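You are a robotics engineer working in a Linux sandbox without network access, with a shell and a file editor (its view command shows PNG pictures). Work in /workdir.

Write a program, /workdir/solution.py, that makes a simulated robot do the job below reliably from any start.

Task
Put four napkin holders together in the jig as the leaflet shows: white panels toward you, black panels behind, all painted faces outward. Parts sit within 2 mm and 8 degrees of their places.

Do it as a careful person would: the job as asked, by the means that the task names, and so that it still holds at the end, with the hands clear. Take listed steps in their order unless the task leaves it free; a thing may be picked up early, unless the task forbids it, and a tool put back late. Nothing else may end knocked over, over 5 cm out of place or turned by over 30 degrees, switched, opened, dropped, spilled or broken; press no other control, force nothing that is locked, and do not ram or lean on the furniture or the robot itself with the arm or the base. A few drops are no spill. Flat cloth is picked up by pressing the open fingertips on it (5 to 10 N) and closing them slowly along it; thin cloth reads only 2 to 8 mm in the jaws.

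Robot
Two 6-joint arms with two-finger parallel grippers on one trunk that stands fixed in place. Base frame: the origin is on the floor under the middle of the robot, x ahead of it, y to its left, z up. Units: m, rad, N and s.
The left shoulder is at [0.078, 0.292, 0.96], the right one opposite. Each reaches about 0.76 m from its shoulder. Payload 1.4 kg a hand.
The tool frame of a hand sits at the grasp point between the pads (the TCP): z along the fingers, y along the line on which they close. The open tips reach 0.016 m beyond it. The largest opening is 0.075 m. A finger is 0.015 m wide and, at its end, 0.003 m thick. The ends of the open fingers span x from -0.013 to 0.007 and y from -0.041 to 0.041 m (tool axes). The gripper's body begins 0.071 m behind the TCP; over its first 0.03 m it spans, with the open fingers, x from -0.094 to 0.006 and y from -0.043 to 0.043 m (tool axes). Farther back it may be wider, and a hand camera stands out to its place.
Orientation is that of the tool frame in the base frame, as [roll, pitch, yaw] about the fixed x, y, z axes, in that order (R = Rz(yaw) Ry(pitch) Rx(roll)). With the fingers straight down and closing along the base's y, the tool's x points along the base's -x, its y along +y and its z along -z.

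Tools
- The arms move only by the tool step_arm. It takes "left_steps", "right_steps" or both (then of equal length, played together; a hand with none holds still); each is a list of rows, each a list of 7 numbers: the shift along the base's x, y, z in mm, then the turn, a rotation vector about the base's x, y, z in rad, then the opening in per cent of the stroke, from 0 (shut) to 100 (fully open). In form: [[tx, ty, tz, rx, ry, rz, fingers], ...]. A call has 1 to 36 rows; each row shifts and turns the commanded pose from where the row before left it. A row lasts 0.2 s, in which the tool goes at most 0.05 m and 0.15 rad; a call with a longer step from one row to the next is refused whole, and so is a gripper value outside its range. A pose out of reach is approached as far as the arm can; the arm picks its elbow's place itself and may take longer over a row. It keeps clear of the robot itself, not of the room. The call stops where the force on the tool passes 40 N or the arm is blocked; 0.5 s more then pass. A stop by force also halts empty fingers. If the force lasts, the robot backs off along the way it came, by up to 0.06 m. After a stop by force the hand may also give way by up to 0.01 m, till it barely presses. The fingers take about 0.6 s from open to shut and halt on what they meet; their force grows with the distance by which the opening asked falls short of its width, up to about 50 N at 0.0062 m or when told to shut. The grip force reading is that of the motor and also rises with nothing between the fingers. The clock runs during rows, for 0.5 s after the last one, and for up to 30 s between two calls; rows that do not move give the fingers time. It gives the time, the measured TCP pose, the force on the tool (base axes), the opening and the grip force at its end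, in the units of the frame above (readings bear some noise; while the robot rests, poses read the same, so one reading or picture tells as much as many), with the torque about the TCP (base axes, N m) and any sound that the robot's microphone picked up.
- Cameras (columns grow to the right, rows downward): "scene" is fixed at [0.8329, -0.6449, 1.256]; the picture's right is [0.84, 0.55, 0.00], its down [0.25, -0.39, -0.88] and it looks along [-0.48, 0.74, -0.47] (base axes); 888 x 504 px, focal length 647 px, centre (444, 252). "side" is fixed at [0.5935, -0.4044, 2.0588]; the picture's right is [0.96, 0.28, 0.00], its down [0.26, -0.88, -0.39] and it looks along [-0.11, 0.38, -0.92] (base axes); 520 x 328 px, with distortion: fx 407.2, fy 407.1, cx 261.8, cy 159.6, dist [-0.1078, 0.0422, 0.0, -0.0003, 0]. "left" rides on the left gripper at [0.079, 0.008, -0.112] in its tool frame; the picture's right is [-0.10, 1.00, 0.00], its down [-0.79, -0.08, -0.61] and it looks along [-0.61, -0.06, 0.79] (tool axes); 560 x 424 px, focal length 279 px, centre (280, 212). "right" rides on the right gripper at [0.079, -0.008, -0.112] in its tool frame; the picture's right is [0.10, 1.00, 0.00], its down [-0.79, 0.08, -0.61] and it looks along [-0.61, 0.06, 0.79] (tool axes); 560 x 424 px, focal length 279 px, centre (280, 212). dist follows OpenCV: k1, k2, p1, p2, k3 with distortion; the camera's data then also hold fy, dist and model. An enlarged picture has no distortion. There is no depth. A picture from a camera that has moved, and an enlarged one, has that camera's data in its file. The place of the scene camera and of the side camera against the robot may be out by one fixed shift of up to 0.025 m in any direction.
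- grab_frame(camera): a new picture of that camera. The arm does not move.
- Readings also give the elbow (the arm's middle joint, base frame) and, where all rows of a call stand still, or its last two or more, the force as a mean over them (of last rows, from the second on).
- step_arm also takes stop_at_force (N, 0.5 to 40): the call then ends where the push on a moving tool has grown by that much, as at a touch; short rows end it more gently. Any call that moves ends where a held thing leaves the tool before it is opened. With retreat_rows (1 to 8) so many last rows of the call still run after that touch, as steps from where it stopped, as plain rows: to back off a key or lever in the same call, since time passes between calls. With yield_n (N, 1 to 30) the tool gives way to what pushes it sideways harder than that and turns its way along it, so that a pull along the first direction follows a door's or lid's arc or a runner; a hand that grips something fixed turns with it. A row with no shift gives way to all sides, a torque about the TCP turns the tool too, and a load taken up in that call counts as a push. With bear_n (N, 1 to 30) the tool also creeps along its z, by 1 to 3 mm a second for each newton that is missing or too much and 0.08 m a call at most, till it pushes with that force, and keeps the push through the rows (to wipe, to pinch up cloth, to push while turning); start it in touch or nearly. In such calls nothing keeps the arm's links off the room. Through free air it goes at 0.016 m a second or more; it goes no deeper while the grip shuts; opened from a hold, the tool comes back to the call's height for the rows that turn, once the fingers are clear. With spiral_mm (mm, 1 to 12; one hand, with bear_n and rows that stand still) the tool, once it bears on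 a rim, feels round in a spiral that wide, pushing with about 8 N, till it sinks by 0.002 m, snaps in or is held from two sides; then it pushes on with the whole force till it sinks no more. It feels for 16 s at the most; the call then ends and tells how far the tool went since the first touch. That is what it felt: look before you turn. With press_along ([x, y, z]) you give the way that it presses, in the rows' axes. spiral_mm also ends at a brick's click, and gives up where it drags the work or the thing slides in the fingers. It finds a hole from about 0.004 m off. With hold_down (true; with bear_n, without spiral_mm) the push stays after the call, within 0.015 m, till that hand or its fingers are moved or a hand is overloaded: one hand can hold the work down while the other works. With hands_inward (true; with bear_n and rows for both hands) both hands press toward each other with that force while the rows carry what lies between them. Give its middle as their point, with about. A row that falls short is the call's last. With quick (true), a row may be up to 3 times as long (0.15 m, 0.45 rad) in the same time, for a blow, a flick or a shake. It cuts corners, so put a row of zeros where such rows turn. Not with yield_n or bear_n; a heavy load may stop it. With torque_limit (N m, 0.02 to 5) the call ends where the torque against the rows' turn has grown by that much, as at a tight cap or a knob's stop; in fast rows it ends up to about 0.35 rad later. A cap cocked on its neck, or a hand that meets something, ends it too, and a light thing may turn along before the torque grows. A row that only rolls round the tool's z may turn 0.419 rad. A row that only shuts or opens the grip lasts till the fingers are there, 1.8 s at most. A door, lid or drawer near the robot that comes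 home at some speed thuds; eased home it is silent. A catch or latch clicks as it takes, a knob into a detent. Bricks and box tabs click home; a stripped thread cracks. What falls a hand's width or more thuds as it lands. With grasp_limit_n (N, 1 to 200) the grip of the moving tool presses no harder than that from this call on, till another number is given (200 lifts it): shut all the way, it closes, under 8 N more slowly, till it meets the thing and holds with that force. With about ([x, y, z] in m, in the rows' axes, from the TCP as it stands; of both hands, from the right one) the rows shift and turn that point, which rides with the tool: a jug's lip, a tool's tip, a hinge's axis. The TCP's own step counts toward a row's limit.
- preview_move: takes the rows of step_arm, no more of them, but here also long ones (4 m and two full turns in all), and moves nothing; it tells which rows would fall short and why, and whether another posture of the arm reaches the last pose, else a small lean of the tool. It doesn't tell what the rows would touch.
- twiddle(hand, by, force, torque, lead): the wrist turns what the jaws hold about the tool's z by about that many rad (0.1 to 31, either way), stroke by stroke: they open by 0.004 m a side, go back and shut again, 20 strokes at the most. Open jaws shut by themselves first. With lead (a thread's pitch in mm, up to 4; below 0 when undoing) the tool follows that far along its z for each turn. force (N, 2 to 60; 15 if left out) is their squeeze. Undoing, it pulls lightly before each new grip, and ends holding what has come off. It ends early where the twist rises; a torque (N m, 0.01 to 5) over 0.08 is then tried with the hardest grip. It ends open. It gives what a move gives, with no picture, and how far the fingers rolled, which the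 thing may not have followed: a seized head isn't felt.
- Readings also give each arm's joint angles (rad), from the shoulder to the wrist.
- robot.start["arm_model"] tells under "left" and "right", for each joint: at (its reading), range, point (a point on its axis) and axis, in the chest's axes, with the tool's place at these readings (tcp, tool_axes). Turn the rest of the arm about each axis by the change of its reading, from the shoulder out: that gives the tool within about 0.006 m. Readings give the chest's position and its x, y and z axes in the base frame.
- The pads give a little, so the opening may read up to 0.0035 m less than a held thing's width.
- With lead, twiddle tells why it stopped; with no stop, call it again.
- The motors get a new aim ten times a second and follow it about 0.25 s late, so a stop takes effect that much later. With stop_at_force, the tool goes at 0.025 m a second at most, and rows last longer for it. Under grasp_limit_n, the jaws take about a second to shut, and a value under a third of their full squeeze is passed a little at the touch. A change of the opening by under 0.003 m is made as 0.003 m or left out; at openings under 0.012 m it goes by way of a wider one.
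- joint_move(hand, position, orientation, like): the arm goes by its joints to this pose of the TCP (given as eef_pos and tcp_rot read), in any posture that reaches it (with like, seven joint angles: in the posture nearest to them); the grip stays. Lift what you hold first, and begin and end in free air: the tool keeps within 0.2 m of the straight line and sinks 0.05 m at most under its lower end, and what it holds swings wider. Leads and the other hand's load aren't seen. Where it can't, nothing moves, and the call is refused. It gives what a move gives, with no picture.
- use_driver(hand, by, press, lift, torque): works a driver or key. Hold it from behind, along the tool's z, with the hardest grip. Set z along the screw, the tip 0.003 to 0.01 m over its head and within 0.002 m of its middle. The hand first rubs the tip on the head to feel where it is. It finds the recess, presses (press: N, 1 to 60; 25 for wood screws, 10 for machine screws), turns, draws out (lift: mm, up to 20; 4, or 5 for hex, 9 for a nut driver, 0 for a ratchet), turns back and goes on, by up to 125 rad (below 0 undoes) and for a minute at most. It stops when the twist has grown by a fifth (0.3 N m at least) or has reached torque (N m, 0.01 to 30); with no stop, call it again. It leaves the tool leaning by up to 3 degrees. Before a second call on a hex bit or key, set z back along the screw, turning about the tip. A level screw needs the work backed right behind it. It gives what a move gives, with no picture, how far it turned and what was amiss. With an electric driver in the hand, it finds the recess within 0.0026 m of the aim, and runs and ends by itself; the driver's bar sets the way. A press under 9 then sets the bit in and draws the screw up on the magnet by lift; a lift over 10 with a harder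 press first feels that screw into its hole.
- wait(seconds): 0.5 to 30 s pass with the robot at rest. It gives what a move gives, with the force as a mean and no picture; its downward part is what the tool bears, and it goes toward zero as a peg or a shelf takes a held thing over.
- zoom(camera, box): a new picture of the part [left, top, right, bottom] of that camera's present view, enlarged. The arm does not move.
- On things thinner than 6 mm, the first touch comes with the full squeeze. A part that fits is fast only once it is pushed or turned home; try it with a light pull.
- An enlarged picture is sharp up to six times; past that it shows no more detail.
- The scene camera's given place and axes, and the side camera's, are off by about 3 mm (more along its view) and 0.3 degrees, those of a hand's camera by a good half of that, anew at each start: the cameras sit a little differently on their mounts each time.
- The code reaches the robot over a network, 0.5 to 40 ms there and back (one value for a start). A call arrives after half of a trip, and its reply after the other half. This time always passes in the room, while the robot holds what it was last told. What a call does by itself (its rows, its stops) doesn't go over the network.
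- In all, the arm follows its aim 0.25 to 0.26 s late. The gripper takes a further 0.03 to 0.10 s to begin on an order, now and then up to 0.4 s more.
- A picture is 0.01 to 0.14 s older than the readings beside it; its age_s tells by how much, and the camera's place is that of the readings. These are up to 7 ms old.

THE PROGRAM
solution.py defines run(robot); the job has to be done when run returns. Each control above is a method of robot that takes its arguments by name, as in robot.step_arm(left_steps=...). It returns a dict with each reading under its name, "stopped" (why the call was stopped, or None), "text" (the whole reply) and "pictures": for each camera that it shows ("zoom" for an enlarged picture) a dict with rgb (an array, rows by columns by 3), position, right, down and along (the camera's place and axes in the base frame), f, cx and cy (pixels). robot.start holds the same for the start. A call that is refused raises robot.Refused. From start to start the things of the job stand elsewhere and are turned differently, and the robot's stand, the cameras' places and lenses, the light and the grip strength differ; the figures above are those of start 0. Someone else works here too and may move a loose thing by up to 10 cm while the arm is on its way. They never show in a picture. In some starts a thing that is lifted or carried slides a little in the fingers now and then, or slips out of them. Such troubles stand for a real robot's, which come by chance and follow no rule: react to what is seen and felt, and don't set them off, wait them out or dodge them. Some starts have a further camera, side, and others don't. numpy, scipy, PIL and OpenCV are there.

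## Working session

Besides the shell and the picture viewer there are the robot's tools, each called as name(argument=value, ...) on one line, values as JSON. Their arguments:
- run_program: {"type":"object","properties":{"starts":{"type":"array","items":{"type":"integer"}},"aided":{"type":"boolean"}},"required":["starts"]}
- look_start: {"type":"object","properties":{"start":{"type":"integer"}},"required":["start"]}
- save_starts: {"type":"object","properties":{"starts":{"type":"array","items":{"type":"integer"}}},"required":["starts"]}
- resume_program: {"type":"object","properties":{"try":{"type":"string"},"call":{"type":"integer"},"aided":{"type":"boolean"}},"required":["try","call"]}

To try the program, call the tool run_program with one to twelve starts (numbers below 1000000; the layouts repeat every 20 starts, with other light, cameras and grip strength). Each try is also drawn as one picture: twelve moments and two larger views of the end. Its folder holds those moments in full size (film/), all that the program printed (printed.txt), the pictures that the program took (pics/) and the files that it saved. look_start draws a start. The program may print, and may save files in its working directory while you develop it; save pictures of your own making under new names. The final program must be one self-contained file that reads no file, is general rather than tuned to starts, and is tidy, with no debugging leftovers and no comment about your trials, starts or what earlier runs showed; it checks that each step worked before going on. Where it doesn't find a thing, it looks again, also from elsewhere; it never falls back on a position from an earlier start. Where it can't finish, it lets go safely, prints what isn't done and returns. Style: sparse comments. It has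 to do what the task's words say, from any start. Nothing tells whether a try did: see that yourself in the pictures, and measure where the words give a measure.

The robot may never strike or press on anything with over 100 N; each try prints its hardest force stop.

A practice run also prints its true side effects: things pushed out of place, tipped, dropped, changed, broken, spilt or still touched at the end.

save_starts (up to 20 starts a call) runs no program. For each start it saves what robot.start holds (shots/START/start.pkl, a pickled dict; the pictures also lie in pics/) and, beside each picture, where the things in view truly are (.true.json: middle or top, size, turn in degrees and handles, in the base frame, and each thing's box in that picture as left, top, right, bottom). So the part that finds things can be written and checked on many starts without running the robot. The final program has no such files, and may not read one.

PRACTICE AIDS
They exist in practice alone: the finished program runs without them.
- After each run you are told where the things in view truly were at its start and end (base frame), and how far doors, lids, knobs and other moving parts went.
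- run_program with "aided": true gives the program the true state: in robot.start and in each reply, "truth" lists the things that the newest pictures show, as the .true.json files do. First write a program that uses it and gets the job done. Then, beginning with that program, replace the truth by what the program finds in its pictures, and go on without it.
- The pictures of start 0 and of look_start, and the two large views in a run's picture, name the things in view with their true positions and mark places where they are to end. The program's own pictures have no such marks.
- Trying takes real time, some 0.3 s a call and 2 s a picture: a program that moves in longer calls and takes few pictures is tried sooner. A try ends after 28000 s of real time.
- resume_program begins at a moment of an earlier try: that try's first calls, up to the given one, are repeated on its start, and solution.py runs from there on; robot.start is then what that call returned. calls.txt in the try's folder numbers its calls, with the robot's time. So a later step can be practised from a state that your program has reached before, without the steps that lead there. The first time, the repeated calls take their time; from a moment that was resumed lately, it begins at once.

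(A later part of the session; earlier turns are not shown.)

```bash
cd /workdir; cat parts/g_job.py
```

```text
# ---------------------------------------------------------------- the job

def squared(part, grasp):
    """A grasp as the closed jaws make it: on the part's middle plane and square to it."""
    axis = np.eye(3)[abs(grasp[:3, 1]).argmax()]
    middle = (part.solids[0].low + part.solids[0].high) / 2
    closing = grasp[:3, 1] * np.sign(grasp[:3, 1] @ axis)
    return nudged(grasp, np.r_[axis * (middle - grasp[:3, 3]), np.cross(closing, axis)])


def sits(part, place):
    limits = np.repeat([MM, DEG], 3) * ((2.5, 2.5, 2, 7, 2, 2) if place.pocket else (1.8, 1.8, 1.4, 1.8, 1.4, 1.6))
    return any(np.all(abs(gap(T, part.T)) < limits) for T in place.variants())


def lean(part, place):
    return abs(gap(place.T, part.T)[3])


class Job:
    def __init__(self, robot):
        self.cell = Cell(robot)
        self.plan = Planner(self.cell)
        rows = [[Place(f"{row} {side}", "base", shift(x, y, 0.0175)) for side, x in (("left", -0.064), ("right", 0.064))]
                for row, y in (("back", 0.046), ("front", -0.046))]
        walls = [("black", shift(y=0.02) @ HALF_TURN), ("white", shift(y=-0.02))]
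        # The leaflet's order: all bases, then row by row from the back, black before white.
        self.steps = [rows[0] + rows[1]] + [[Place(pocket.name, kind, T, pocket) for pocket in row]
                                            for row in rows for kind, T in walls]
        self.places = [place for step in self.steps for place in step]

    # -- taking

    def sight(self, arm, part):
        """Find a part again from close by."""
        wide = arm.locate()
        close = arm.shoot(arm.frame(carry(part.T, part.corners), 190))
        priors = [spread((0.5, 0.3, 0.2), (1, 0.2, 0.3))] if part.racked else [spread(2, 3), spread(6, 7)]
        seen = self.cell.refit(part, [close], priors)
        if part.racked and not wide.placed:
            raise Setback("the rack is not to be made out")
        if not part.racked:
            if not seen:
                self.cell.lose(part)
            self.cell.ground(part, close)

    def arrive(self, arm, part, grip, opening, height):
        """Go over a part, and tell whether it lies as expected."""
        planned = part.T
        arm.other.park()
        arm.grip(opening)
        arm.travel(arm.joints(shift(z=height) @ part.T @ grip))
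        self.sight(arm, part)
        return amiss(planned, part.T) < 5 * MM

    def clasp(self, arm, part, width):
        before = arm.asked
        arm.grip(0)
        if not max(width - 0.0045, 1.2 * MM) < arm.opening < width + 0.003:
            arm.grip(before)
            raise Setback(f"the {arm.side} hand did not get the {part.kind} part")
        arm.load, arm.width, arm.grasp = part, width, squared(part, inv(part.T) @ arm.tool)
        part.racked = False
        self.cell.sync()

    def pick(self, arm, part, grip):
        lift, bodies = rise(part.kind), self.plan.surroundings(part)
        for opening in np.minimum(grip.opening + np.array([0.009, 0.004, 0]), STROKE):
            if np.isfinite(effort(arm, part.T @ grip.poses, opening, lift, bodies)[0]):
                break
        if not self.arrive(arm, part, grip.poses[0], opening, lift):
            return

        def look():
            return arm.locate() if part.racked else self.sight(arm, part)

        arm.steer(lambda: shift(z=0.016 if grip.width > 0.01 else 0.04) @ part.T @ grip.poses[0], look, 2 * MM)
        arm.steer(lambda: part.T @ grip.poses[0], look, 1.5 * MM, 3, pace=5 * MM, stop_at_force=20)
        self.clasp(arm, part, grip.width)
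        start = arm.tool
        arm.move(shift(z=0.018) @ start, pace=4 * MM)
        arm.move(shift(z=lift) @ start)

    def drag(self, part):
        """Draw a part over the table under the shut fingertips."""
        way = self.plan.coaxing(part)
        if way is None:
            raise Setback(f"a {part.kind} part lies out of reach")
        arm, touch, end = way
        grip, slide = inv(part.T) @ touch, (end - part.T)[:2, 3]
        if not self.arrive(arm, part, grip, 0, 0.03):
            return
        arm.steer(lambda: shift(z=0.005) @ part.T @ grip, lambda: self.sight(arm, part), 1.8 * MM)
        tip = inv(part.top) @ part.T @ grip @ shift(z=0.016)
        hooks = -tip[2, 2] < math.cos(UPRIGHT) - 0.01
        down = shift(z=(part.T @ grip - arm.tool)[2, 3] - (0.009 if hooks else 0.003)) @ arm.tool
        caught = shift(*part.top[:3, 1] * np.sign(tip[1, 3]) * 0.012 * hooks) @ down
        arm.follow([arm.tool, down, caught, shift(*slide) @ caught, shift(*slide, 0.015) @ caught], 4 * MM)
        arm.move(shift(z=0.03) @ arm.tool)
        part.T = end
        self.cell.forget(part)
        self.plan.failures += 0.5

    # -- holding

    def gauge(self, arm, views):
        """Correct the held part's pose in the hand from pictures."""
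        slides = [spread((2, 0.5, 2), (0.6, 2, 0.6), arm.tool), spread((8, 3, 8), (3, 10, 3), arm.tool)]
        if not self.cell.refit(arm.load, views, slides):
            raise Setback(f"the {arm.load.kind} part is not to be made out in the hand")
        arm.grasp = inv(arm.load.T) @ arm.tool

    @staticmethod
    def release(arm):
        start, arm.load = arm.tool, None
        arm.grip(arm.width + 0.009)
        arm.move(shift(z=0.045) @ start, pace=8 * MM)

    def lay_down(self, arm, tool):
        arm.other.park()
        arm.travel(arm.joints(shift(z=0.045) @ tool))
        arm.locate()
        arm.steer(lambda: tool, arm.locate, 1.5 * MM, 3, pace=6 * MM, stop_at_force=20)
        self.release(arm)

    def hand_over(self, giver, places):
        taker, part = giver.other, giver.load
        q, grip = self.plan.meeting(giver, places)
        taker.park()
        giver.travel(q)
        giver.locate()
        taker.grip(grip.width + 0.023)

        def tool(back):
            return part.T @ grip.poses[0] @ shift(z=-back)

        def look():
            self.gauge(giver, [taker.shoot(taker.frame(carry(part.T, part.corners), 190))])

        face = part.T @ FACES[part.kind][0]
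        towards = (tool(0.05) @ taker.mount - face)[:3, 3]
        towards /= norm(towards)
        normal = face[:3, 2] * np.sign(face[:3, 2] @ (towards + [0, 0, 1]))
        facing = towards + 0.8 * normal + [0, 0, 0.4]
        taker.face([face[:3, 3] + 0.006 * normal], span=(0.17, 0.24), facing=facing / norm(facing))
        look()
        taker.travel(taker.joints(tool(0.05)))
        look()
        taker.steer(lambda: tool(0.035), look, 3 * MM)
        try:
            taker.steer(lambda: tool(0), look, 2 * MM, 3, pace=6 * MM, stop_at_force=20)
            self.clasp(taker, part, grip.width)
        except Setback:
            taker.move(tool(0.05), pace=8 * MM)
            raise
        giver.load = None
        giver.grip(giver.width + 0.021)
        giver.move(giver.tool @ shift(z=-0.05), pace=8 * MM)

    # -- setting in

    def lay_in(self, arm, home, look):
        """Dip one corner of a base into its pocket, slide it against the walls and lay it flat."""
        signs = np.array([(1, 1, 0), (1, -1, 0), (-1, 1, 0), (-1, -1, 0)])
        corners = shift(*(signs * [0.05, 0.025, 0] - [0, 0, 0.0055]).T)
        dips = home @ corners @ rot("x", -5 * DEG * signs[:, 1]) @ rot("y", 2.5 * DEG * signs[:, 0]) @ inv(corners)
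        cost = effort(arm, shift(z=0.006) @ dips @ arm.grasp, 0.05, 0.01, self.plan.surroundings(), slack=1)
        k = np.argmin(cost + random.uniform(0, 0.2, 4))

        def tool(T, out, up):
            return shift(*(out * home[:3, :3] @ signs[k] + [0, 0, up]) * MM) @ T @ arm.grasp

        arm.steer(lambda: tool(dips[k], -2.5, 7), look, 1.5 * MM)
        arm.follow([arm.tool, tool(dips[k], -2.5, 0), tool(dips[k], 3, 0), tool(home, 3, -3), tool(home, 0, -2)], 1.5 * MM)
        look()
        return carry(inv(home) @ arm.load.T, grid((-0.05, 0.05), (-0.025, 0.025), 0).T)[:, 2].max() < 2.4 * MM

    @staticmethod
    def slot_in(arm, place, look):
        """Lower a panel's tabs into their slots; where they land beside them, lift, correct and lower again."""
        def tool(height):
            return shift(z=height) @ place.T @ arm.grasp

        arm.steer(lambda: tool(0.008), look, 1.6 * MM, 3)
        way = [arm.tool]
        for _ in range(6):
            step = damped(gap(arm.load.T, place.T)) * [1, 1, 0, 1, 1, 1]
            above = nudged(way[-1], step) if len(way) > 1 else nudged(arm.tool, step)
            depth = 0.011 if len(way) > 1 else (arm.load.T - place.T)[2, 3] + 0.0025
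            arm.follow(way + [above, shift(z=-depth) @ above], 1.8 * MM)
            look()
            log("   LAND", gap(place.T, arm.load.T) * U)
            if (arm.load.T - place.T)[2, 3] < 3 * MM:
                for _ in range(3):
                    if carry(inv(place.T) @ arm.load.T, [[-0.04, 0, 0], [0.04, 0, 0]])[:, 2].max() < 1 * MM:
                        return True
                    arm.move(shift(z=-0.002) @ tool(0), pace=1 * MM)
                    look()
                return False
            way = [arm.tool, shift(z=0.011) @ arm.tool]
        return False

    @staticmethod
    def right(arm, place, grip):
        """The slots leave a panel room to lean; taking hold of it from above sets it upright."""
        arm.grip(0.021)
        arm.steer(lambda: shift(z=0.002) @ place.T @ grip, arm.locate, 1.5 * MM, 2, pace=6 * MM, stop_at_force=20)
        arm.grip(0)
        arm.width = 0.003
        arm.move(shift(z=-0.002) @ arm.tool)

    def insert(self, arm, place):
        cell, part, helper = self.cell, arm.load, arm.other
        way = np.argmin(self.plan.placing(arm, part, held(arm), place, slack=1))

        def tool(height):
            return shift(z=height) @ place.variants()[way] @ arm.grasp

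        helper.park()
        arm.travel(arm.joints(tool(rise(part.kind))))
        arm.locate()
        around = carry(place.T, grid((-0.06, 0.06), (-0.03, 0.03), (-0.005, 0.02)).T)
        if place.pocket:
            arm.move(tool(0.03))
            helper.face(carry(place.T, grid((-0.04, 0, 0.04), 0, 0.004).T), span=(0.16, 0.24),
                        facing=np.array([0, -0.82, 0.57]), bodies=arm.bodies(arm.joints(tool(0))))

        def second_view():
            return [helper.locate(helper.frame(np.vstack([around, carry(part.T, part.corners)])))] if place.pocket else []

        def look():
            views = [arm.locate(arm.frame(around, 260))] + second_view()
            if not any(view.placed for view in views):
                raise Setback("the jig is not to be made out")
            if place.pocket:
                cell.refit(place.pocket.part, views, [spread((0.3, 0.3, 0.02), (0.02, 0.02, 0.3))])
            self.gauge(arm, views)
            log("   LOOK err", gap(place.variants()[way], part.T) * U)

        look()
        for _ in range(4):
            if not np.isfinite(self.plan.placing(arm, part, held(arm), place, slack=1.5)[way, 0]):
                raise Setback(f"the {part.kind} part lies badly in the hand")
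            arm.steer(lambda: tool(0.014), look, 4 * MM)
            if self.slot_in(arm, place, look) if place.pocket else self.lay_in(arm, place.variants()[way], look):
                break
            arm.move(shift(z=0.016) @ arm.tool, pace=5 * MM)
            look()
        else:
            raise Setback(f"the {part.kind} part does not go in")
        for attempt in range(7):
            if attempt:
                self.right(arm, place, arm.grasp)
            self.release(arm)
            cell.wait(1.5)
            priors = [spread(0.5, (3, 0.5, 0.5)) if place.pocket else spread(1, 1.5), spread(5, 6)]
            if not cell.refit(part, [arm.locate(arm.frame(around, 260))] + second_view(), priors):
                cell.lose(part)
            log("   FINAL err", gap(place.variants()[way], part.T) * U)
            if not sits(part, place):
                raise Setback(f"the {part.kind} part does not sit")
            if not place.pocket or lean(part, place) < 1.5 * DEG:
                break
        if not place.pocket:
            part.T = part.T @ HALF_TURN if way else part.T
            part.T = nudged(place.T, gap(place.T, part.T) * [1, 1, 0, 0, 0, 1])
        place.part, part.seat, self.plan.failures = part, place, 0

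    # -- the whole

    def deliver(self, arm, places):
        """Set the held part in, or pass it on to a better grip."""
        part, plan = arm.load, self.plan
        if arm.width > 0.01:
            self.gauge(arm, [arm.shoot(arm.frame(carry(part.T, part.corners)))])
        places = plan.open_places(part, places)
        costs = [plan.placing(arm, part, held(arm), place, slack=1).min() for place in places]
        log("HOLD", arm.side, six(arm.grasp), np.array(costs))
        if np.isfinite(costs).any():
            self.insert(arm, places[np.argmin(costs)])
        elif part.kind == "base" and arm.grasp[2, 2] < 0:
            self.lay_down(arm, plan.resting_spot(arm, [pocket for pocket in self.steps[0] if not pocket.part]))
        else:
            self.hand_over(arm, places)

    def choose(self, places):
        """Pick up the most fitting part for one of these places, or make one fit to be picked up."""
        cell, plan, kind, options = self.cell, self.plan, places[0].kind, []
        for part in cell.loose(kind):
            way = plan.fetch(part, places)
            cost = way[1].cost[0] if way else 5 * REGRIP + random.uniform()
            cost -= 6 * REGRIP * any(plan.covers(part, place) for place in places) + 3 * REGRIP * (not part.racked)
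            # The hand leans over the jig to reach the far black panels, so they go first.
            options.append((cost - 900 * part.T[1, 3] * (kind == "black"), part, way))
        _, part, way = min(options, key=lambda option: option[0])
        log("CHOOSE", kind, six(part.T), [round(o[0], 1) for o in options], way and (way[0].side, six(way[1].poses[0]), way[1].cost))
        if way:
            self.pick(way[0], part, way[1])
        else:
            self.drag(part)

    def inspect(self):
        """Look the holders over from both sides, and open the places whose parts do not sit."""
        views = []
        for arm in self.cell.nearest_arms(np.zeros(3))[::-1]:
            arm.other.park()
            side = -0.45 if arm.side == "left" else 0.45
            try:
                arm.face([[0, 0, 0.1]], span=(0.2, 0.28), facing=np.array([side, -0.45, 0.77]))
            except Setback:
                continue
            views.append(arm.locate(arm.frame(grid((-0.13, 0.13), (-0.09, 0.09), (0, 0.09)).T)))
        views = [view for view in views if view.placed]
        if not views:
            raise Setback("the holders are not to be made out")
        walls = [place for place in self.places if place.pocket]
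        for place in walls[::-1]:
            part = place.part
            seen = self.cell.refit(part, views, [spread(0.5, (2, 0.5, 0.5)), spread(3, 4)])
            log("   INSPECT", place.kind, place.name, seen, gap(place.T, part.T) * U)
            if seen is False or not sits(part, place):
                place.part = part.seat = None
        if not all(place.part for place in walls):
            return False
        for place, arm in itertools.product(walls, self.cell.nearest_arms(np.zeros(3))):
            if lean(place.part, place) > 2.5 * DEG and self.plan.failures < 6:
                for grip in self.plan.setters(arm, place.part, place, 1).poses:
                    arm.other.park()
                    arm.travel(arm.joints(shift(z=0.045) @ place.T @ grip))
                    arm.steer(lambda: shift(z=0.045) @ place.T @ grip, arm.locate, 2 * MM)
                    self.right(arm, place, grip)
                    self.release(arm)
                    self.plan.failures += 1
                    return False
        return True

    def withdraw(self):
        """Lift the hands that are down among things."""
        for arm in self.cell.arms:
            if arm.room(arm.q[None], self.cell.scene(), cargo=arm.cargo)[0] < TRANSIT:
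                arm.move(shift(z=0.045) @ arm.tool, pace=8 * MM)

    def work(self):
        cell = self.cell
        for _ in range(200):
            try:
                if self.plan.failures:
                    self.withdraw()
                places = next(filter(None, ([place for place in step if not place.part] for step in self.steps)), [])
                holder = next((arm for arm in cell.arms if arm.load), None)
                if holder:
                    self.deliver(holder, places)
                elif cell.missing():
                    cell.search()
                elif places:
                    self.choose(places)
                elif self.inspect():
                    return
            except (Setback, cell.robot.Refused) as reason:
                log("SETBACK", reason)
                self.plan.failures += 1
                if self.plan.failures > 12:
                    raise
        raise Setback("the work makes no headway")

    def leave(self):
        """Lay down whatever is still held, and take the hands clear."""
        self.withdraw()
        for arm in sorted(self.cell.arms, key=lambda arm: arm.load is not None) * 2:
            with contextlib.suppress(Setback, self.cell.robot.Refused):
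                if arm.load:
                    self.lay_down(arm, self.plan.dumping(arm))
                arm.park()


def run(robot):
    job = Job(robot)
    try:
        job.cell.survey()
        job.work()
        print("The four napkin holders are put together.")
    except (Setback, robot.Refused) as reason:
        undone = [f"{place.name} {place.kind}" for place in job.places if not place.part]
        print(f"Stopped, as {reason}. Not done: {', '.join(undone) or 'the last check'}.")
    if job.cell.rig:
        job.leave()
```

```bash
cd /workdir; cat parts/a_head.py parts/b_shapes.py parts/c_vision.py
```

```text
"""Assemble four napkin holders in their jig.

Everything is planned in the station frame: origin on the table under the jig's middle,
x along the panels, y away from the robot, z up.
"""
import contextlib
import functools
import itertools
import math

import cv2
import numpy as np
from scipy.ndimage import gaussian_filter1d, maximum_filter1d
from scipy.sparse.csgraph import dijkstra
from scipy.spatial import ConvexHull
from scipy.spatial.transform import Rotation

MM = 0.001
DEG = math.pi / 180
inv = np.linalg.inv
norm = np.linalg.norm
random = np.random.default_rng(0)


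class Setback(Exception):
    """A step did not work out."""


# ---------------------------------------------------------------- poses

def pose(position=(0, 0, 0), turn=(0, 0, 0)):
    T = np.eye(4)
    T[:3, :3] = Rotation.from_rotvec(turn).as_matrix()
    T[:3, 3] = position
    return T


def shift(x=0.0, y=0.0, z=0.0):
    T = np.zeros(np.broadcast(x, y, z).shape + (4, 4)) + np.eye(4)
    T[..., 0, 3], T[..., 1, 3], T[..., 2, 3] = x, y, z
    return T


def rot(axis, angle):
    i, j = {"x": (1, 2), "y": (2, 0), "z": (0, 1)}[axis]
    T = np.zeros(np.shape(angle) + (4, 4)) + np.eye(4)
    T[..., i, i] = T[..., j, j] = np.cos(angle)
    T[..., j, i], T[..., i, j] = np.sin(angle), -np.sin(angle)
    return T


def carry(T, points):
    if T.ndim == 2:
        return np.asarray(points) @ T[:3, :3].T + T[:3, 3]
    return np.asarray(points) @ T[:, :3, :3].transpose(0, 2, 1) + T[:, None, :3, 3]


def nudged(T, step):
    """T shifted by step[:3] and turned about its own origin by step[3:], in the outer axes."""
    out = pose(T[:3, 3] + step[:3], step[3:])
    out[:3, :3] = out[:3, :3] @ T[:3, :3]
    return out


def gap(A, B):
    """The step that nudges A into B."""
    return np.r_[B[:3, 3] - A[:3, 3], Rotation.from_matrix(B[:3, :3] @ A[:3, :3].T).as_rotvec()]


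def amiss(A, B):
    """One length for how far two poses differ."""
    step = gap(A, B)
    return norm(step[:3]) + 0.04 * norm(step[3:])


def spread(shift_mm, turn_deg, frame=np.eye(4)):
    """Covariance of a nudge, from standard deviations along the frame's axes."""
    sigma = np.r_[np.ones(3) * shift_mm * MM, np.ones(3) * turn_deg * DEG]
    axes = np.kron(np.eye(2), frame[:3, :3])
    return axes @ np.diag(sigma ** 2) @ axes.T


def grid(*ticks):
    """All combinations of the ticks, one array for each."""
    return np.array(np.meshgrid(*ticks, indexing="ij"), float).reshape(len(ticks), -1)

# ---------------------------------------------------------------- shapes

GREEN, GREY, CHAR = (92, 142, 102), (112, 112, 117), (24, 20, 16)
WOOD, HOLLOW, RAW, RIM = (226, 186, 108), (192, 152, 86), (165, 125, 62), (52, 37, 27)
WHITE, SLOT, PAPER, METAL = (235, 230, 215), (45, 40, 32), (225, 222, 210), (50, 48, 45)
PAINT = {"white": (175, 168, 148), "black": (34, 31, 28)}


class Solid:
    """A convex solid: corners, face planes with their colours, and edges (corner, corner, face, face)."""

    def __init__(self, corners, normals, colours, edges=()):
        self.corners, self.normals, self.offsets = corners, normals, (normals @ corners.T).max(1)
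        self.colours, self.edges = np.float32(colours), np.array(edges, int)
        self.low, self.high = corners.min(0), corners.max(0)
        self.marking = (self.high - self.low).min() < 0.1 * MM


class Body:
    def __init__(self, solids, T=None, rides=False):
        self.solids, self.T, self.rides = solids, np.eye(4) if T is None else T, rides
        self.corners = np.vstack([solid.corners for solid in solids])


def prism(ring, low, high, top, side, bottom=None, frame=np.eye(4), top_ring=None):
    """A solid over an anticlockwise outline, in millimetres."""
    n = len(ring)
    lower, upper = np.c_[ring, np.full(n, low)], np.c_[top_ring or ring, np.full(n, high)]
    run = np.roll(lower, -1, axis=0) - lower
    outward = np.cross(run, upper - lower)
    outward = outward / norm(outward, axis=1)[:, None]
    normals = np.vstack([outward, [0, 0, -1], [0, 0, 1]]) @ frame[:3, :3].T
    edges = []
    for i in np.flatnonzero(norm(run, axis=1) > 2.8):
        j = (i + 1) % n
        edges.append((n + i, n + j, i, n + 1))
        if high - low > 0.5 and not top_ring:
            edges.append((i, j, i, n))
        if high - low > 0.5 and outward[i] @ outward[i - 1] < 0.5:
            edges.append((i, n + i, i, (i - 1) % n))
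    return Solid(carry(frame, np.vstack([lower, upper]) * MM), normals, [side] * n + [bottom or side, top], edges)


def oblong(x0, x1, y0, y1, radii=(0, 0, 0, 0)):
    ring = []
    for k, (x, y) in enumerate([(x1, y1), (x0, y1), (x0, y0), (x1, y0)]):
        r, diagonal = radii[k], (k + 0.5) * math.pi / 2
        cx, cy = x - r * np.sign(math.cos(diagonal)), y - r * np.sign(math.sin(diagonal))
        turns = (k + np.linspace(0, 1, 6 if r else 1)) * math.pi / 2
        ring += [(cx + r * math.cos(a), cy + r * math.sin(a)) for a in turns]
    return ring


def mirrors(ring):
    """An outline and its mirror images in both axes."""
    return [[(sx * x, sy * y) for x, y in ring][::sx * sy] for sx in (1, -1) for sy in (1, -1)]


def hull(*boxes):
    """The convex hull of boxes, each given by its x, y and z values in millimetres."""
    corners = np.vstack([grid(*box).T for box in boxes]) * MM
    shell = ConvexHull(corners)
    normals = np.unique(shell.equations[:, :3].round(6), axis=0)
    return Solid(corners[shell.vertices], normals, [METAL] * len(normals))


def moved(solid, T):
    return Solid(carry(T, solid.corners), solid.normals @ T[:3, :3].T, solid.colours, solid.edges)


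def skin(solid, spacing):
    """Points along the edges and face diagonals of a solid."""
    faces = ConvexHull(solid.corners).simplices
    pairs = {tuple(sorted(pair)) for face in faces for pair in itertools.combinations(face, 2)}
    lines = [np.linspace(*solid.corners[[a, b]], 2 + int(norm(solid.corners[a] - solid.corners[b]) / spacing))[1:-1]
             for a, b in sorted(pairs)]
    return np.vstack([solid.corners] + lines)


def station_solids():
    solids = [prism(oblong(-135, 135, -95, 95, [7] * 4), 0, 12.2, HOLLOW, CHAR)]
    rims = [oblong(-13.5, 13.5, -95, 95), oblong(-47, 47, -20.5, 20.5), *mirrors(oblong(-47, 47, 71.5, 95))[:2],
            *mirrors(oblong(81, 135, 71.5, 95, (7, 0, 0, 0))), *mirrors(oblong(81, 135, -20.5, 20.5))[::2],
            *mirrors(oblong(114.5, 135, -71.5, 71.5))[::2]]
    solids += [prism(ring, 12.2, 16, WOOD, CHAR) for ring in rims]
    solids += [prism(ring, 0, 18.9, GREY, CHAR) for ring in mirrors(oblong(167.5, 292.5, -90, 90, [5] * 4))[::2]]
    solids += [prism(ring, 18.9, 18.92, SLOT, SLOT) for y in (24, 72)
               for ring in mirrors(oblong(179, 281, y - 1.6, y + 1.6))]
    solids += [prism(ring, 0, 3, GREY, CHAR) for ring in mirrors(oblong(330, 420, -85, 85, [3] * 4))[::2]]
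    solids += [prism(ring, 3, 14.9, GREY, CHAR) for x in (332, 412) for ring in mirrors(oblong(x, x + 6, -83, 83))[::2]]
    return solids


def base_solids():
    """Origin in the middle of the painted top."""
    slots = [prism(ring, z, z + 0.02, SLOT, SLOT, frame=frame) for z, frame in ((0, np.eye(4)), (5.1, rot("x", math.pi)))
             for ring in mirrors(oblong(18.85, 37.15, 18.5, 21.5))]
    return [prism(oblong(-50, 50, -25.1, 25.1), -5.1, 0, WHITE, CHAR, RAW)] + slots


def panel_solids(colour):
    """Origin in the middle of the lower edge, painted face towards -y."""
    upright = rot("x", 90 * DEG)
    tabs = [prism(oblong(x - 9, x + 9, -5.1, 0), -1.45, 1.45, RAW, RAW, RAW, upright) for x in (-28, 28)]
    return [prism(oblong(-50, 50, 0, 68.9, (8, 8, 0, 0)), -1.45, 1.45, PAINT[colour], RIM, RAW, upright)] + tabs


def leaflet_solids(half_width=210):
    """Origin in the middle of the front foot."""
    sideways = rot("z", 90 * DEG) @ rot("x", 90 * DEG)
    wedge = prism([(0, 0), (193, 0), (134, 265)], -half_width, half_width, GREEN, PAPER, GREEN, sideways)
    wedge.edges = wedge.edges[np.any(wedge.edges[:, 2:] == 2, axis=1)]
    return [wedge]


def fingertip_solids(opening):
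    half = opening / MM / 2 + 0.2
    roots, ends = oblong(-23, 6, half + 0.2, half + 6.3), oblong(-5.3, 5.6, half, half + 3.1)
    return [prism(root, -4, 16, METAL, METAL, top_ring=end) for root, end in zip(mirrors(roots)[:2], mirrors(ends))]


@functools.cache
def finger_solids(opening):
    solids = []
    for side in (1, -1):
        tip, neck, waist, heel, plate = ((xs, side * (opening / MM / 2 + np.array([0, thick])), zs) for xs, thick, zs in [
            ((-6.5, 5.6), 3.2, 16), ((-27, 6.5), 8, -6), ((-47, 7), 24, -24), ((-60, 7), 34, -36),
            ((-93, 7), 34, (-42, -60))])
        solids += [hull(tip, neck), hull(neck, waist), hull(waist, heel, plate)]
    return solids


SHAPES = {"base": base_solids(), "white": panel_solids("white"), "black": panel_solids("black")}
SKINS = {kind: np.vstack([skin(solid, 25 * MM) for solid in solids if not solid.marking]) for kind, solids in SHAPES.items()}
# The middles of the painted and the raw face, z outward.
FACES = {"base": [np.eye(4), shift(z=-0.0055) @ rot("x", math.pi)],
         "white": [shift(0, side * 0.00145, 0.0345) @ rot("x", -side * 90 * DEG) for side in (-1, 1)]}
FACES["black"] = FACES["white"]
PALM = [hull(((-95, 7), (-44, 44), (-60, -101))), hull(((-80, -8), (-36, 36), (-101, -166))),
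        hull(((76, 106), (-22, 22), (-112, -144))), hull(((-8, 80), (-16, 16), (-118, -140)))]
LINKS = [hull(((-35, 35), (-48, 48), (-40, 298))),
         hull(((-35, 35), (-40, 40), (-35, 35)), (-85, (-30, 30), (-10, 40)), ((-32, 32), (-36, 36), (220, 284))),
         hull(((-32, 32), (-40, 40), (-106, -42)), ((-90, 34), (-34, 34), (-32, 32)))]
TRUNK = [hull(((-100, 125), (-390, 390), (-105, -41))), hull(((-35, 35), (-35, 35), (-41, 900))),
         hull(((-90, 90), (-90, 90), (-900, -105)))]


def clearance(points, margins, bodies, enough=20 * MM):
    """For each row of points, the least room to the table and the bodies beyond the points' margins."""
    flat, need = points.reshape(-1, 3), np.broadcast_to(margins, points.shape[:2]).ravel()
    room = np.minimum(flat[:, 2] - need, enough)
    x, y, z = np.ascontiguousarray(flat.T)
    reach = need.max() + enough
    for body in bodies:
        corners = carry(body.T, body.corners)
        low, high = corners.min(0) - reach, corners.max(0) + reach
        near = np.flatnonzero((z < high[2]) & (x > low[0]) & (x < high[0]) & (y > low[1]) & (y < high[1]) & (z > low[2]))
        local = carry(inv(body.T), flat[near])
        for solid in body.solids:
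            if len(near) and not solid.marking:
                beyond = np.maximum(np.maximum(solid.low - local, local - solid.high), 0)
                outside = np.sqrt(np.einsum("nk,nk->n", beyond, beyond))
                close = np.flatnonzero(outside < reach)
                distance = (local[close] @ solid.normals.T - solid.offsets).max(1)
                distance = np.where(outside[close] > 0, np.maximum(distance, outside[close]), distance)
                room[near[close]] = np.minimum(room[near[close]], distance - need[near[close]])
    return room.reshape(points.shape[:2]).min(1)

# ---------------------------------------------------------------- fitting shapes to pictures

HUES = np.float32(2.2 * np.eye(3) - 0.5)


class View:
    """A picture, its lens and the camera's pose."""

    def __init__(self, picture):
        self.rgb = np.ascontiguousarray(picture["rgb"][..., :3], np.float32)
        self.size = np.array(self.rgb.shape[1::-1])
        self.f = picture["f"]
        self.centre = np.array([picture["cx"], picture["cy"]]) - 0.5
        axes = np.array([picture[k] for k in ("right", "down", "along")]).T
        self.stated = pose(picture["position"], Rotation.from_matrix(axes).as_rotvec())
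        self.T = self.stated
        self.covers = []

    def project(self, points):
        local = (np.asarray(points) - self.T[:3, 3]) @ self.T[:3, :3]
        depth = local[..., 2]
        return self.centre + self.f * local[..., :2] / np.maximum(depth, 1e-3)[..., None], depth

    def rays(self, pixels):
        flat = (pixels - self.centre) / self.f
        return flat @ self.T[:3, :2].T + self.T[:3, 2]

    def box(self, points, least=100):
        """The part of the picture, in its own proportions, that holds these points."""
        pixels = np.clip(self.project(points)[0], 0, self.size)
        extent = self.size * np.clip((np.ptp(pixels, axis=0) / self.size).max() * 1.15, least / self.size[0], 1)
        corner = np.clip((pixels.min(0) + pixels.max(0) - extent) / 2, 0, self.size - extent)
        return np.r_[corner, corner + extent]

    def holds(self, pixels, margin=0):
        return np.all((pixels >= margin) & (pixels <= self.size - 1 - margin), axis=-1)

    def sample(self, pixels, blur=0.0):
        image = cv2.GaussianBlur(self.rgb, (0, 0), blur) if blur else self.rgb
        return cv2.remap(image, pixels.astype(np.float32), None, cv2.INTER_LINEAR, borderMode=cv2.BORDER_REPLICATE)

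    def cast(self, pixels, bodies):
        """Depth, colour and index of the body that each pixel meets first."""
        flat = pixels.reshape(-1, 2)
        rays = self.rays(flat)
        depth = np.where(rays[:, 2] < 0, self.T[2, 3] / np.maximum(-rays[:, 2], 1e-9), 1e9)
        colour = np.tile(np.float32(GREEN), (len(flat), 1))
        owner = np.full(len(flat), -1)
        for index, body in enumerate(bodies):
            eye = carry(inv(body.T), self.T[:3, 3])
            for solid in body.solids:
                corners, ahead = self.project(carry(body.T, solid.corners))
                if ahead.max() <= 0:
                    continue
                near = np.arange(len(flat))
                if ahead.min() > 1e-3:
                    low, high = corners.min(0), corners.max(0)
                    if np.any(high < -50) or np.any(low > self.size + 50):
                        continue
                    x, y = flat.T
                    near = np.flatnonzero((x >= low[0]) & (x <= high[0]) & (y >= low[1]) & (y <= high[1]))
                slope = rays[near] @ (body.T[:3, :3] @ solid.normals.T)
                reach = (solid.offsets - solid.normals @ eye) / np.where(slope == 0, 1e-12, slope)
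                entry = np.where(slope < 0, reach, -np.inf)
                first = entry.max(1)
                hit = (first > 0) & (first < depth[near]) & (first <= np.where(slope >= 0, reach, np.inf).min(1))
                depth[near[hit]] = first[hit]
                colour[near[hit]] = solid.colours[entry[hit].argmax(1)]
                owner[near[hit]] = index
        shape = pixels.shape[:-1]
        return depth.reshape(shape), colour.reshape(*shape, 3), owner.reshape(shape)

    def shows(self, points, bodies, slack=1 * MM):
        pixels, depth = self.project(points)
        free = self.cast(pixels, bodies + self.covers)[0] > depth - slack
        return free & self.holds(pixels) & (depth > 0.02)


def outline(view, body, spacing):
    """Points on the edges of a body that face the camera, and the edges' directions."""
    points, tangents = [np.zeros((0, 3))], [np.zeros((0, 3))]
    eye = carry(inv(body.T), view.T[:3, 3])
    for solid in body.solids:
        if not len(solid.edges):
            continue
        facing = solid.normals @ eye > solid.offsets
        edges = solid.edges[facing[solid.edges[:, 2]] | facing[solid.edges[:, 3]]]
        corners = carry(body.T, solid.corners)
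        pixels, depth = view.project(corners)
        for a, b in edges[:, :2]:
            length = min(norm(pixels[a] - pixels[b]), 3000)
            if max(depth[a], depth[b]) > 0.02 and length > 7:
                count = max(1, round(length / spacing))
                share = (np.arange(count) + 0.5) / count
                points.append(corners[a] + share[:, None] * (corners[b] - corners[a]))
                tangents.append(np.tile(corners[b] - corners[a], (count, 1)))
    return np.vstack(points), np.vstack(tangents)


class Edges:
    """Visible edge points of some bodies, with how well the picture matches at each sideways slip."""

    def __init__(self, view, targets, scene, reach, spacing=9):
        self.view = view
        step = max(0.5, reach / 20)
        found = [outline(view, body, spacing) for body in targets]
        points, tangents = (np.vstack(part) for part in zip(*found))
        seen = view.shows(points, scene, 0.4 * MM) & view.holds(view.project(points)[0], 5)
        points, tangents = points[seen], tangents[seen]
        pixels = view.project(points)[0]
        along = view.project(points + 1e-4 * tangents / norm(tangents, axis=1)[:, None])[0] - pixels
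        along /= norm(along, axis=1)[:, None] + 1e-12
        across = along[:, ::-1] * [1, -1]

        window = np.hanning(18)[1:-1]
        line = pixels[:, None] + across[:, None] * (np.arange(-8, 9) * step)[:, None]
        _, colour, owner = view.cast(line, scene + view.covers)
        expected = np.diff(gaussian_filter1d(colour @ HUES, 1.6, axis=1, mode="nearest"), axis=1)
        power = np.einsum("nkc,k->n", expected ** 2, window)
        keep = (power > 150) & np.all(owner < len(scene), axis=1)
        self.points, self.pixels, self.across = points[keep], pixels[keep], across[keep]

        count = int(np.ceil(reach / step))
        self.step, self.slips = step, np.arange(-count, count + 1) * step
        self.match = self.strength = np.zeros((0, len(self.slips)))
        if not keep.any():
            return
        line = self.pixels[:, None] + self.across[:, None] * (np.arange(-8 - count, 9 + count) * step)[:, None]
        sideways = along[keep][:, None] * 2
        profile = view.sample(np.vstack([line - sideways, line, line + sideways]), 1.2 * step)
        profile = np.diff(profile.reshape(3, *line.shape[:2], 3).mean(0) @ HUES, axis=1)
        frames = np.lib.stride_tricks.sliding_window_view(profile, 16, axis=1)
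        unit = expected[keep] * window[:, None] / np.sqrt(power[keep])[:, None, None]
        self.strength = np.einsum("nsck,nkc->ns", frames, unit)
        energy = np.einsum("nsck,k->ns", frames ** 2, window)
        self.match = self.strength / np.sqrt(energy + 12 + 0.02 * power[keep, None])

    def jacobian(self, pivot):
        """Sideways slip of each point, in pixels, for a nudge about the pivot."""
        view = self.view
        depth = view.project(self.points)[1]
        axial = np.einsum("nk,nk->n", self.across, self.pixels - view.centre)
        pull = (view.f * self.across @ view.T[:3, :2].T - axial[:, None] * view.T[:3, 2]) / depth[:, None]
        return np.hstack([pull, np.cross(self.points - pivot, pull)])

    def peaks(self):
        """The best slip of each point and its weight."""
        middle = self.strength[:, 1:-1]
        summit = (middle >= self.strength[:, :-2]) & (middle > self.strength[:, 2:])
        merit = np.where(summit, self.match[:, 1:-1] - 0.2 * (self.slips[1:-1] / self.slips[-1]) ** 2, -1)
        best = merit.argmax(1) + 1
        rows = np.arange(len(best))
        low, top, high = (self.strength[rows, best + k] for k in (-1, 0, 1))
        fine = np.clip(0.5 * (high - low) / np.maximum(2 * top - low - high, 1e-9), -0.5, 0.5)
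        weight = np.clip((self.match[rows, best] - 0.4) / 0.4, 0, 1) * summit[rows, best - 1]
        return self.slips[best] + fine * self.step, weight


def vote(sets, pivot, prior):
    """The nudge within the prior that most edge points agree on."""
    root = np.linalg.cholesky(prior + 1e-14 * np.eye(6))
    J = np.vstack([e.jacobian(pivot) / e.step for e in sets]) @ root
    table = np.vstack([np.clip(e.match, 0, None) ** 2 for e in sets])
    table = np.pad(table, ((0, 0), (1, 1)))
    pick = np.linspace(0, len(J) - 1, min(len(J), 300)).astype(int)
    J, table = np.float32(J[pick]), table[pick]
    _, gains, axes = np.linalg.svd(J / math.sqrt(len(J)), full_matrices=False)
    middles = np.arange(len(J)) * table.shape[1] + table.shape[1] // 2

    def best(tries, width, count):
        wide = np.float32(gaussian_filter1d(maximum_filter1d(table, width, axis=1), width / 3, axis=1))
        slips = np.clip(np.rint(np.float32(tries) @ J.T), -(table.shape[1] // 2), table.shape[1] // 2)
        score = wide.ravel()[slips.astype(np.int32) + middles].mean(1) - 0.002 * (tries ** 2).sum(1)
        return tries[np.argsort(-score)[:count]]

    count = int(np.clip(40 * np.prod(np.maximum(gains, 1)), 1000, 20000))
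    tries = best(random.normal(size=(count, 6)) * np.minimum(1.3, gains) @ axes, 5, 60)
    for width in (5, 5, 3, 3, 3, 3, 1, 1, 1):
        jitter = random.normal(size=(15 * len(tries), 6)) * np.minimum(0.7, 0.25 * (width + 0.5) / gains) @ axes
        tries = best(np.vstack([tries, np.repeat(tries, 15, axis=0) + jitter]), width, 20 + 8 * width)
    return root @ tries[0]


class Fit:
    """Outcome of a fit: how many of the visible edge points agree, and what they pin down."""

    def __init__(self, count=0, total=0, information=None):
        self.count, self.total, self.share, self.information = count, total, count / max(total, 1), information


def fit(views, targets, scene, mover, put, prior, spacing):
    """Align the targets' edges with the pictures by giving the mover, a body or a view, new poses through put."""
    start, sense = mover.T, -1 if mover in views else 1
    sets = [Edges(view, targets, scene, 2, 2 * spacing) for view in views]
    J = np.vstack([e.jacobian(start[:3, 3]) for e in sets])
    if len(J) < 6:
        return Fit()
    doubt = np.percentile(np.sqrt(np.einsum("ni,ij,nj->n", J, prior, J)), 80)
    for scale in (1, 0.3):
        if doubt * scale > (1.5 if scale == 1 else 2.5):
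            sets = [Edges(view, targets, scene, np.clip(3 * doubt * scale, 8, 70), 1.3 * spacing) for view in views]
            if sum(len(e.points) for e in sets) < 6:
                return Fit()
            put(nudged(mover.T, sense * vote(sets, mover.T[:3, 3], prior * scale ** 2)))
    stiffness = inv(prior)
    for reach in (8, 5, 3) if doubt > 6 else (5, 3):
        sets = [Edges(view, targets, scene, reach, spacing) for view in views]
        J = sense * np.vstack([e.jacobian(mover.T[:3, 3]) for e in sets])
        if len(J) < 6:
            return Fit()
        slip, merit = (np.concatenate(part) for part in zip(*(e.peaks() for e in sets)))
        step = np.zeros(6)
        for width in np.geomspace(reach / 2, 0.5, 8):
            weight = merit / (1 + ((slip - J @ step) / width) ** 2) ** 2
            weight /= 0.5 ** 2 + weight.sum() * 0.06 ** 2
            information = J.T @ (J * weight[:, None])
            step = np.linalg.solve(information + stiffness, J.T @ (weight * slip) - stiffness @ gap(start, mover.T))
        put(nudged(mover.T, step))
    good = (abs(slip - J @ step) < 1.0) & (merit > 0.3)
    return Fit(good.sum(), len(good), information)


def fit_body(views, body, scene, prior):
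    scene = scene if body in scene else scene + [body]
    return fit(views, [body], scene, body, lambda T: setattr(body, "T", T), prior, 6)


def fit_camera(view, targets, scene, prior):
    """Correct the camera's pose. What rides with the camera goes along."""
    def put(T):
        for cover in view.covers:
            if cover.rides:
                cover.T = T @ inv(view.T) @ cover.T
        view.T = T

    return fit([view], targets, scene, view, put, prior, 9)
```

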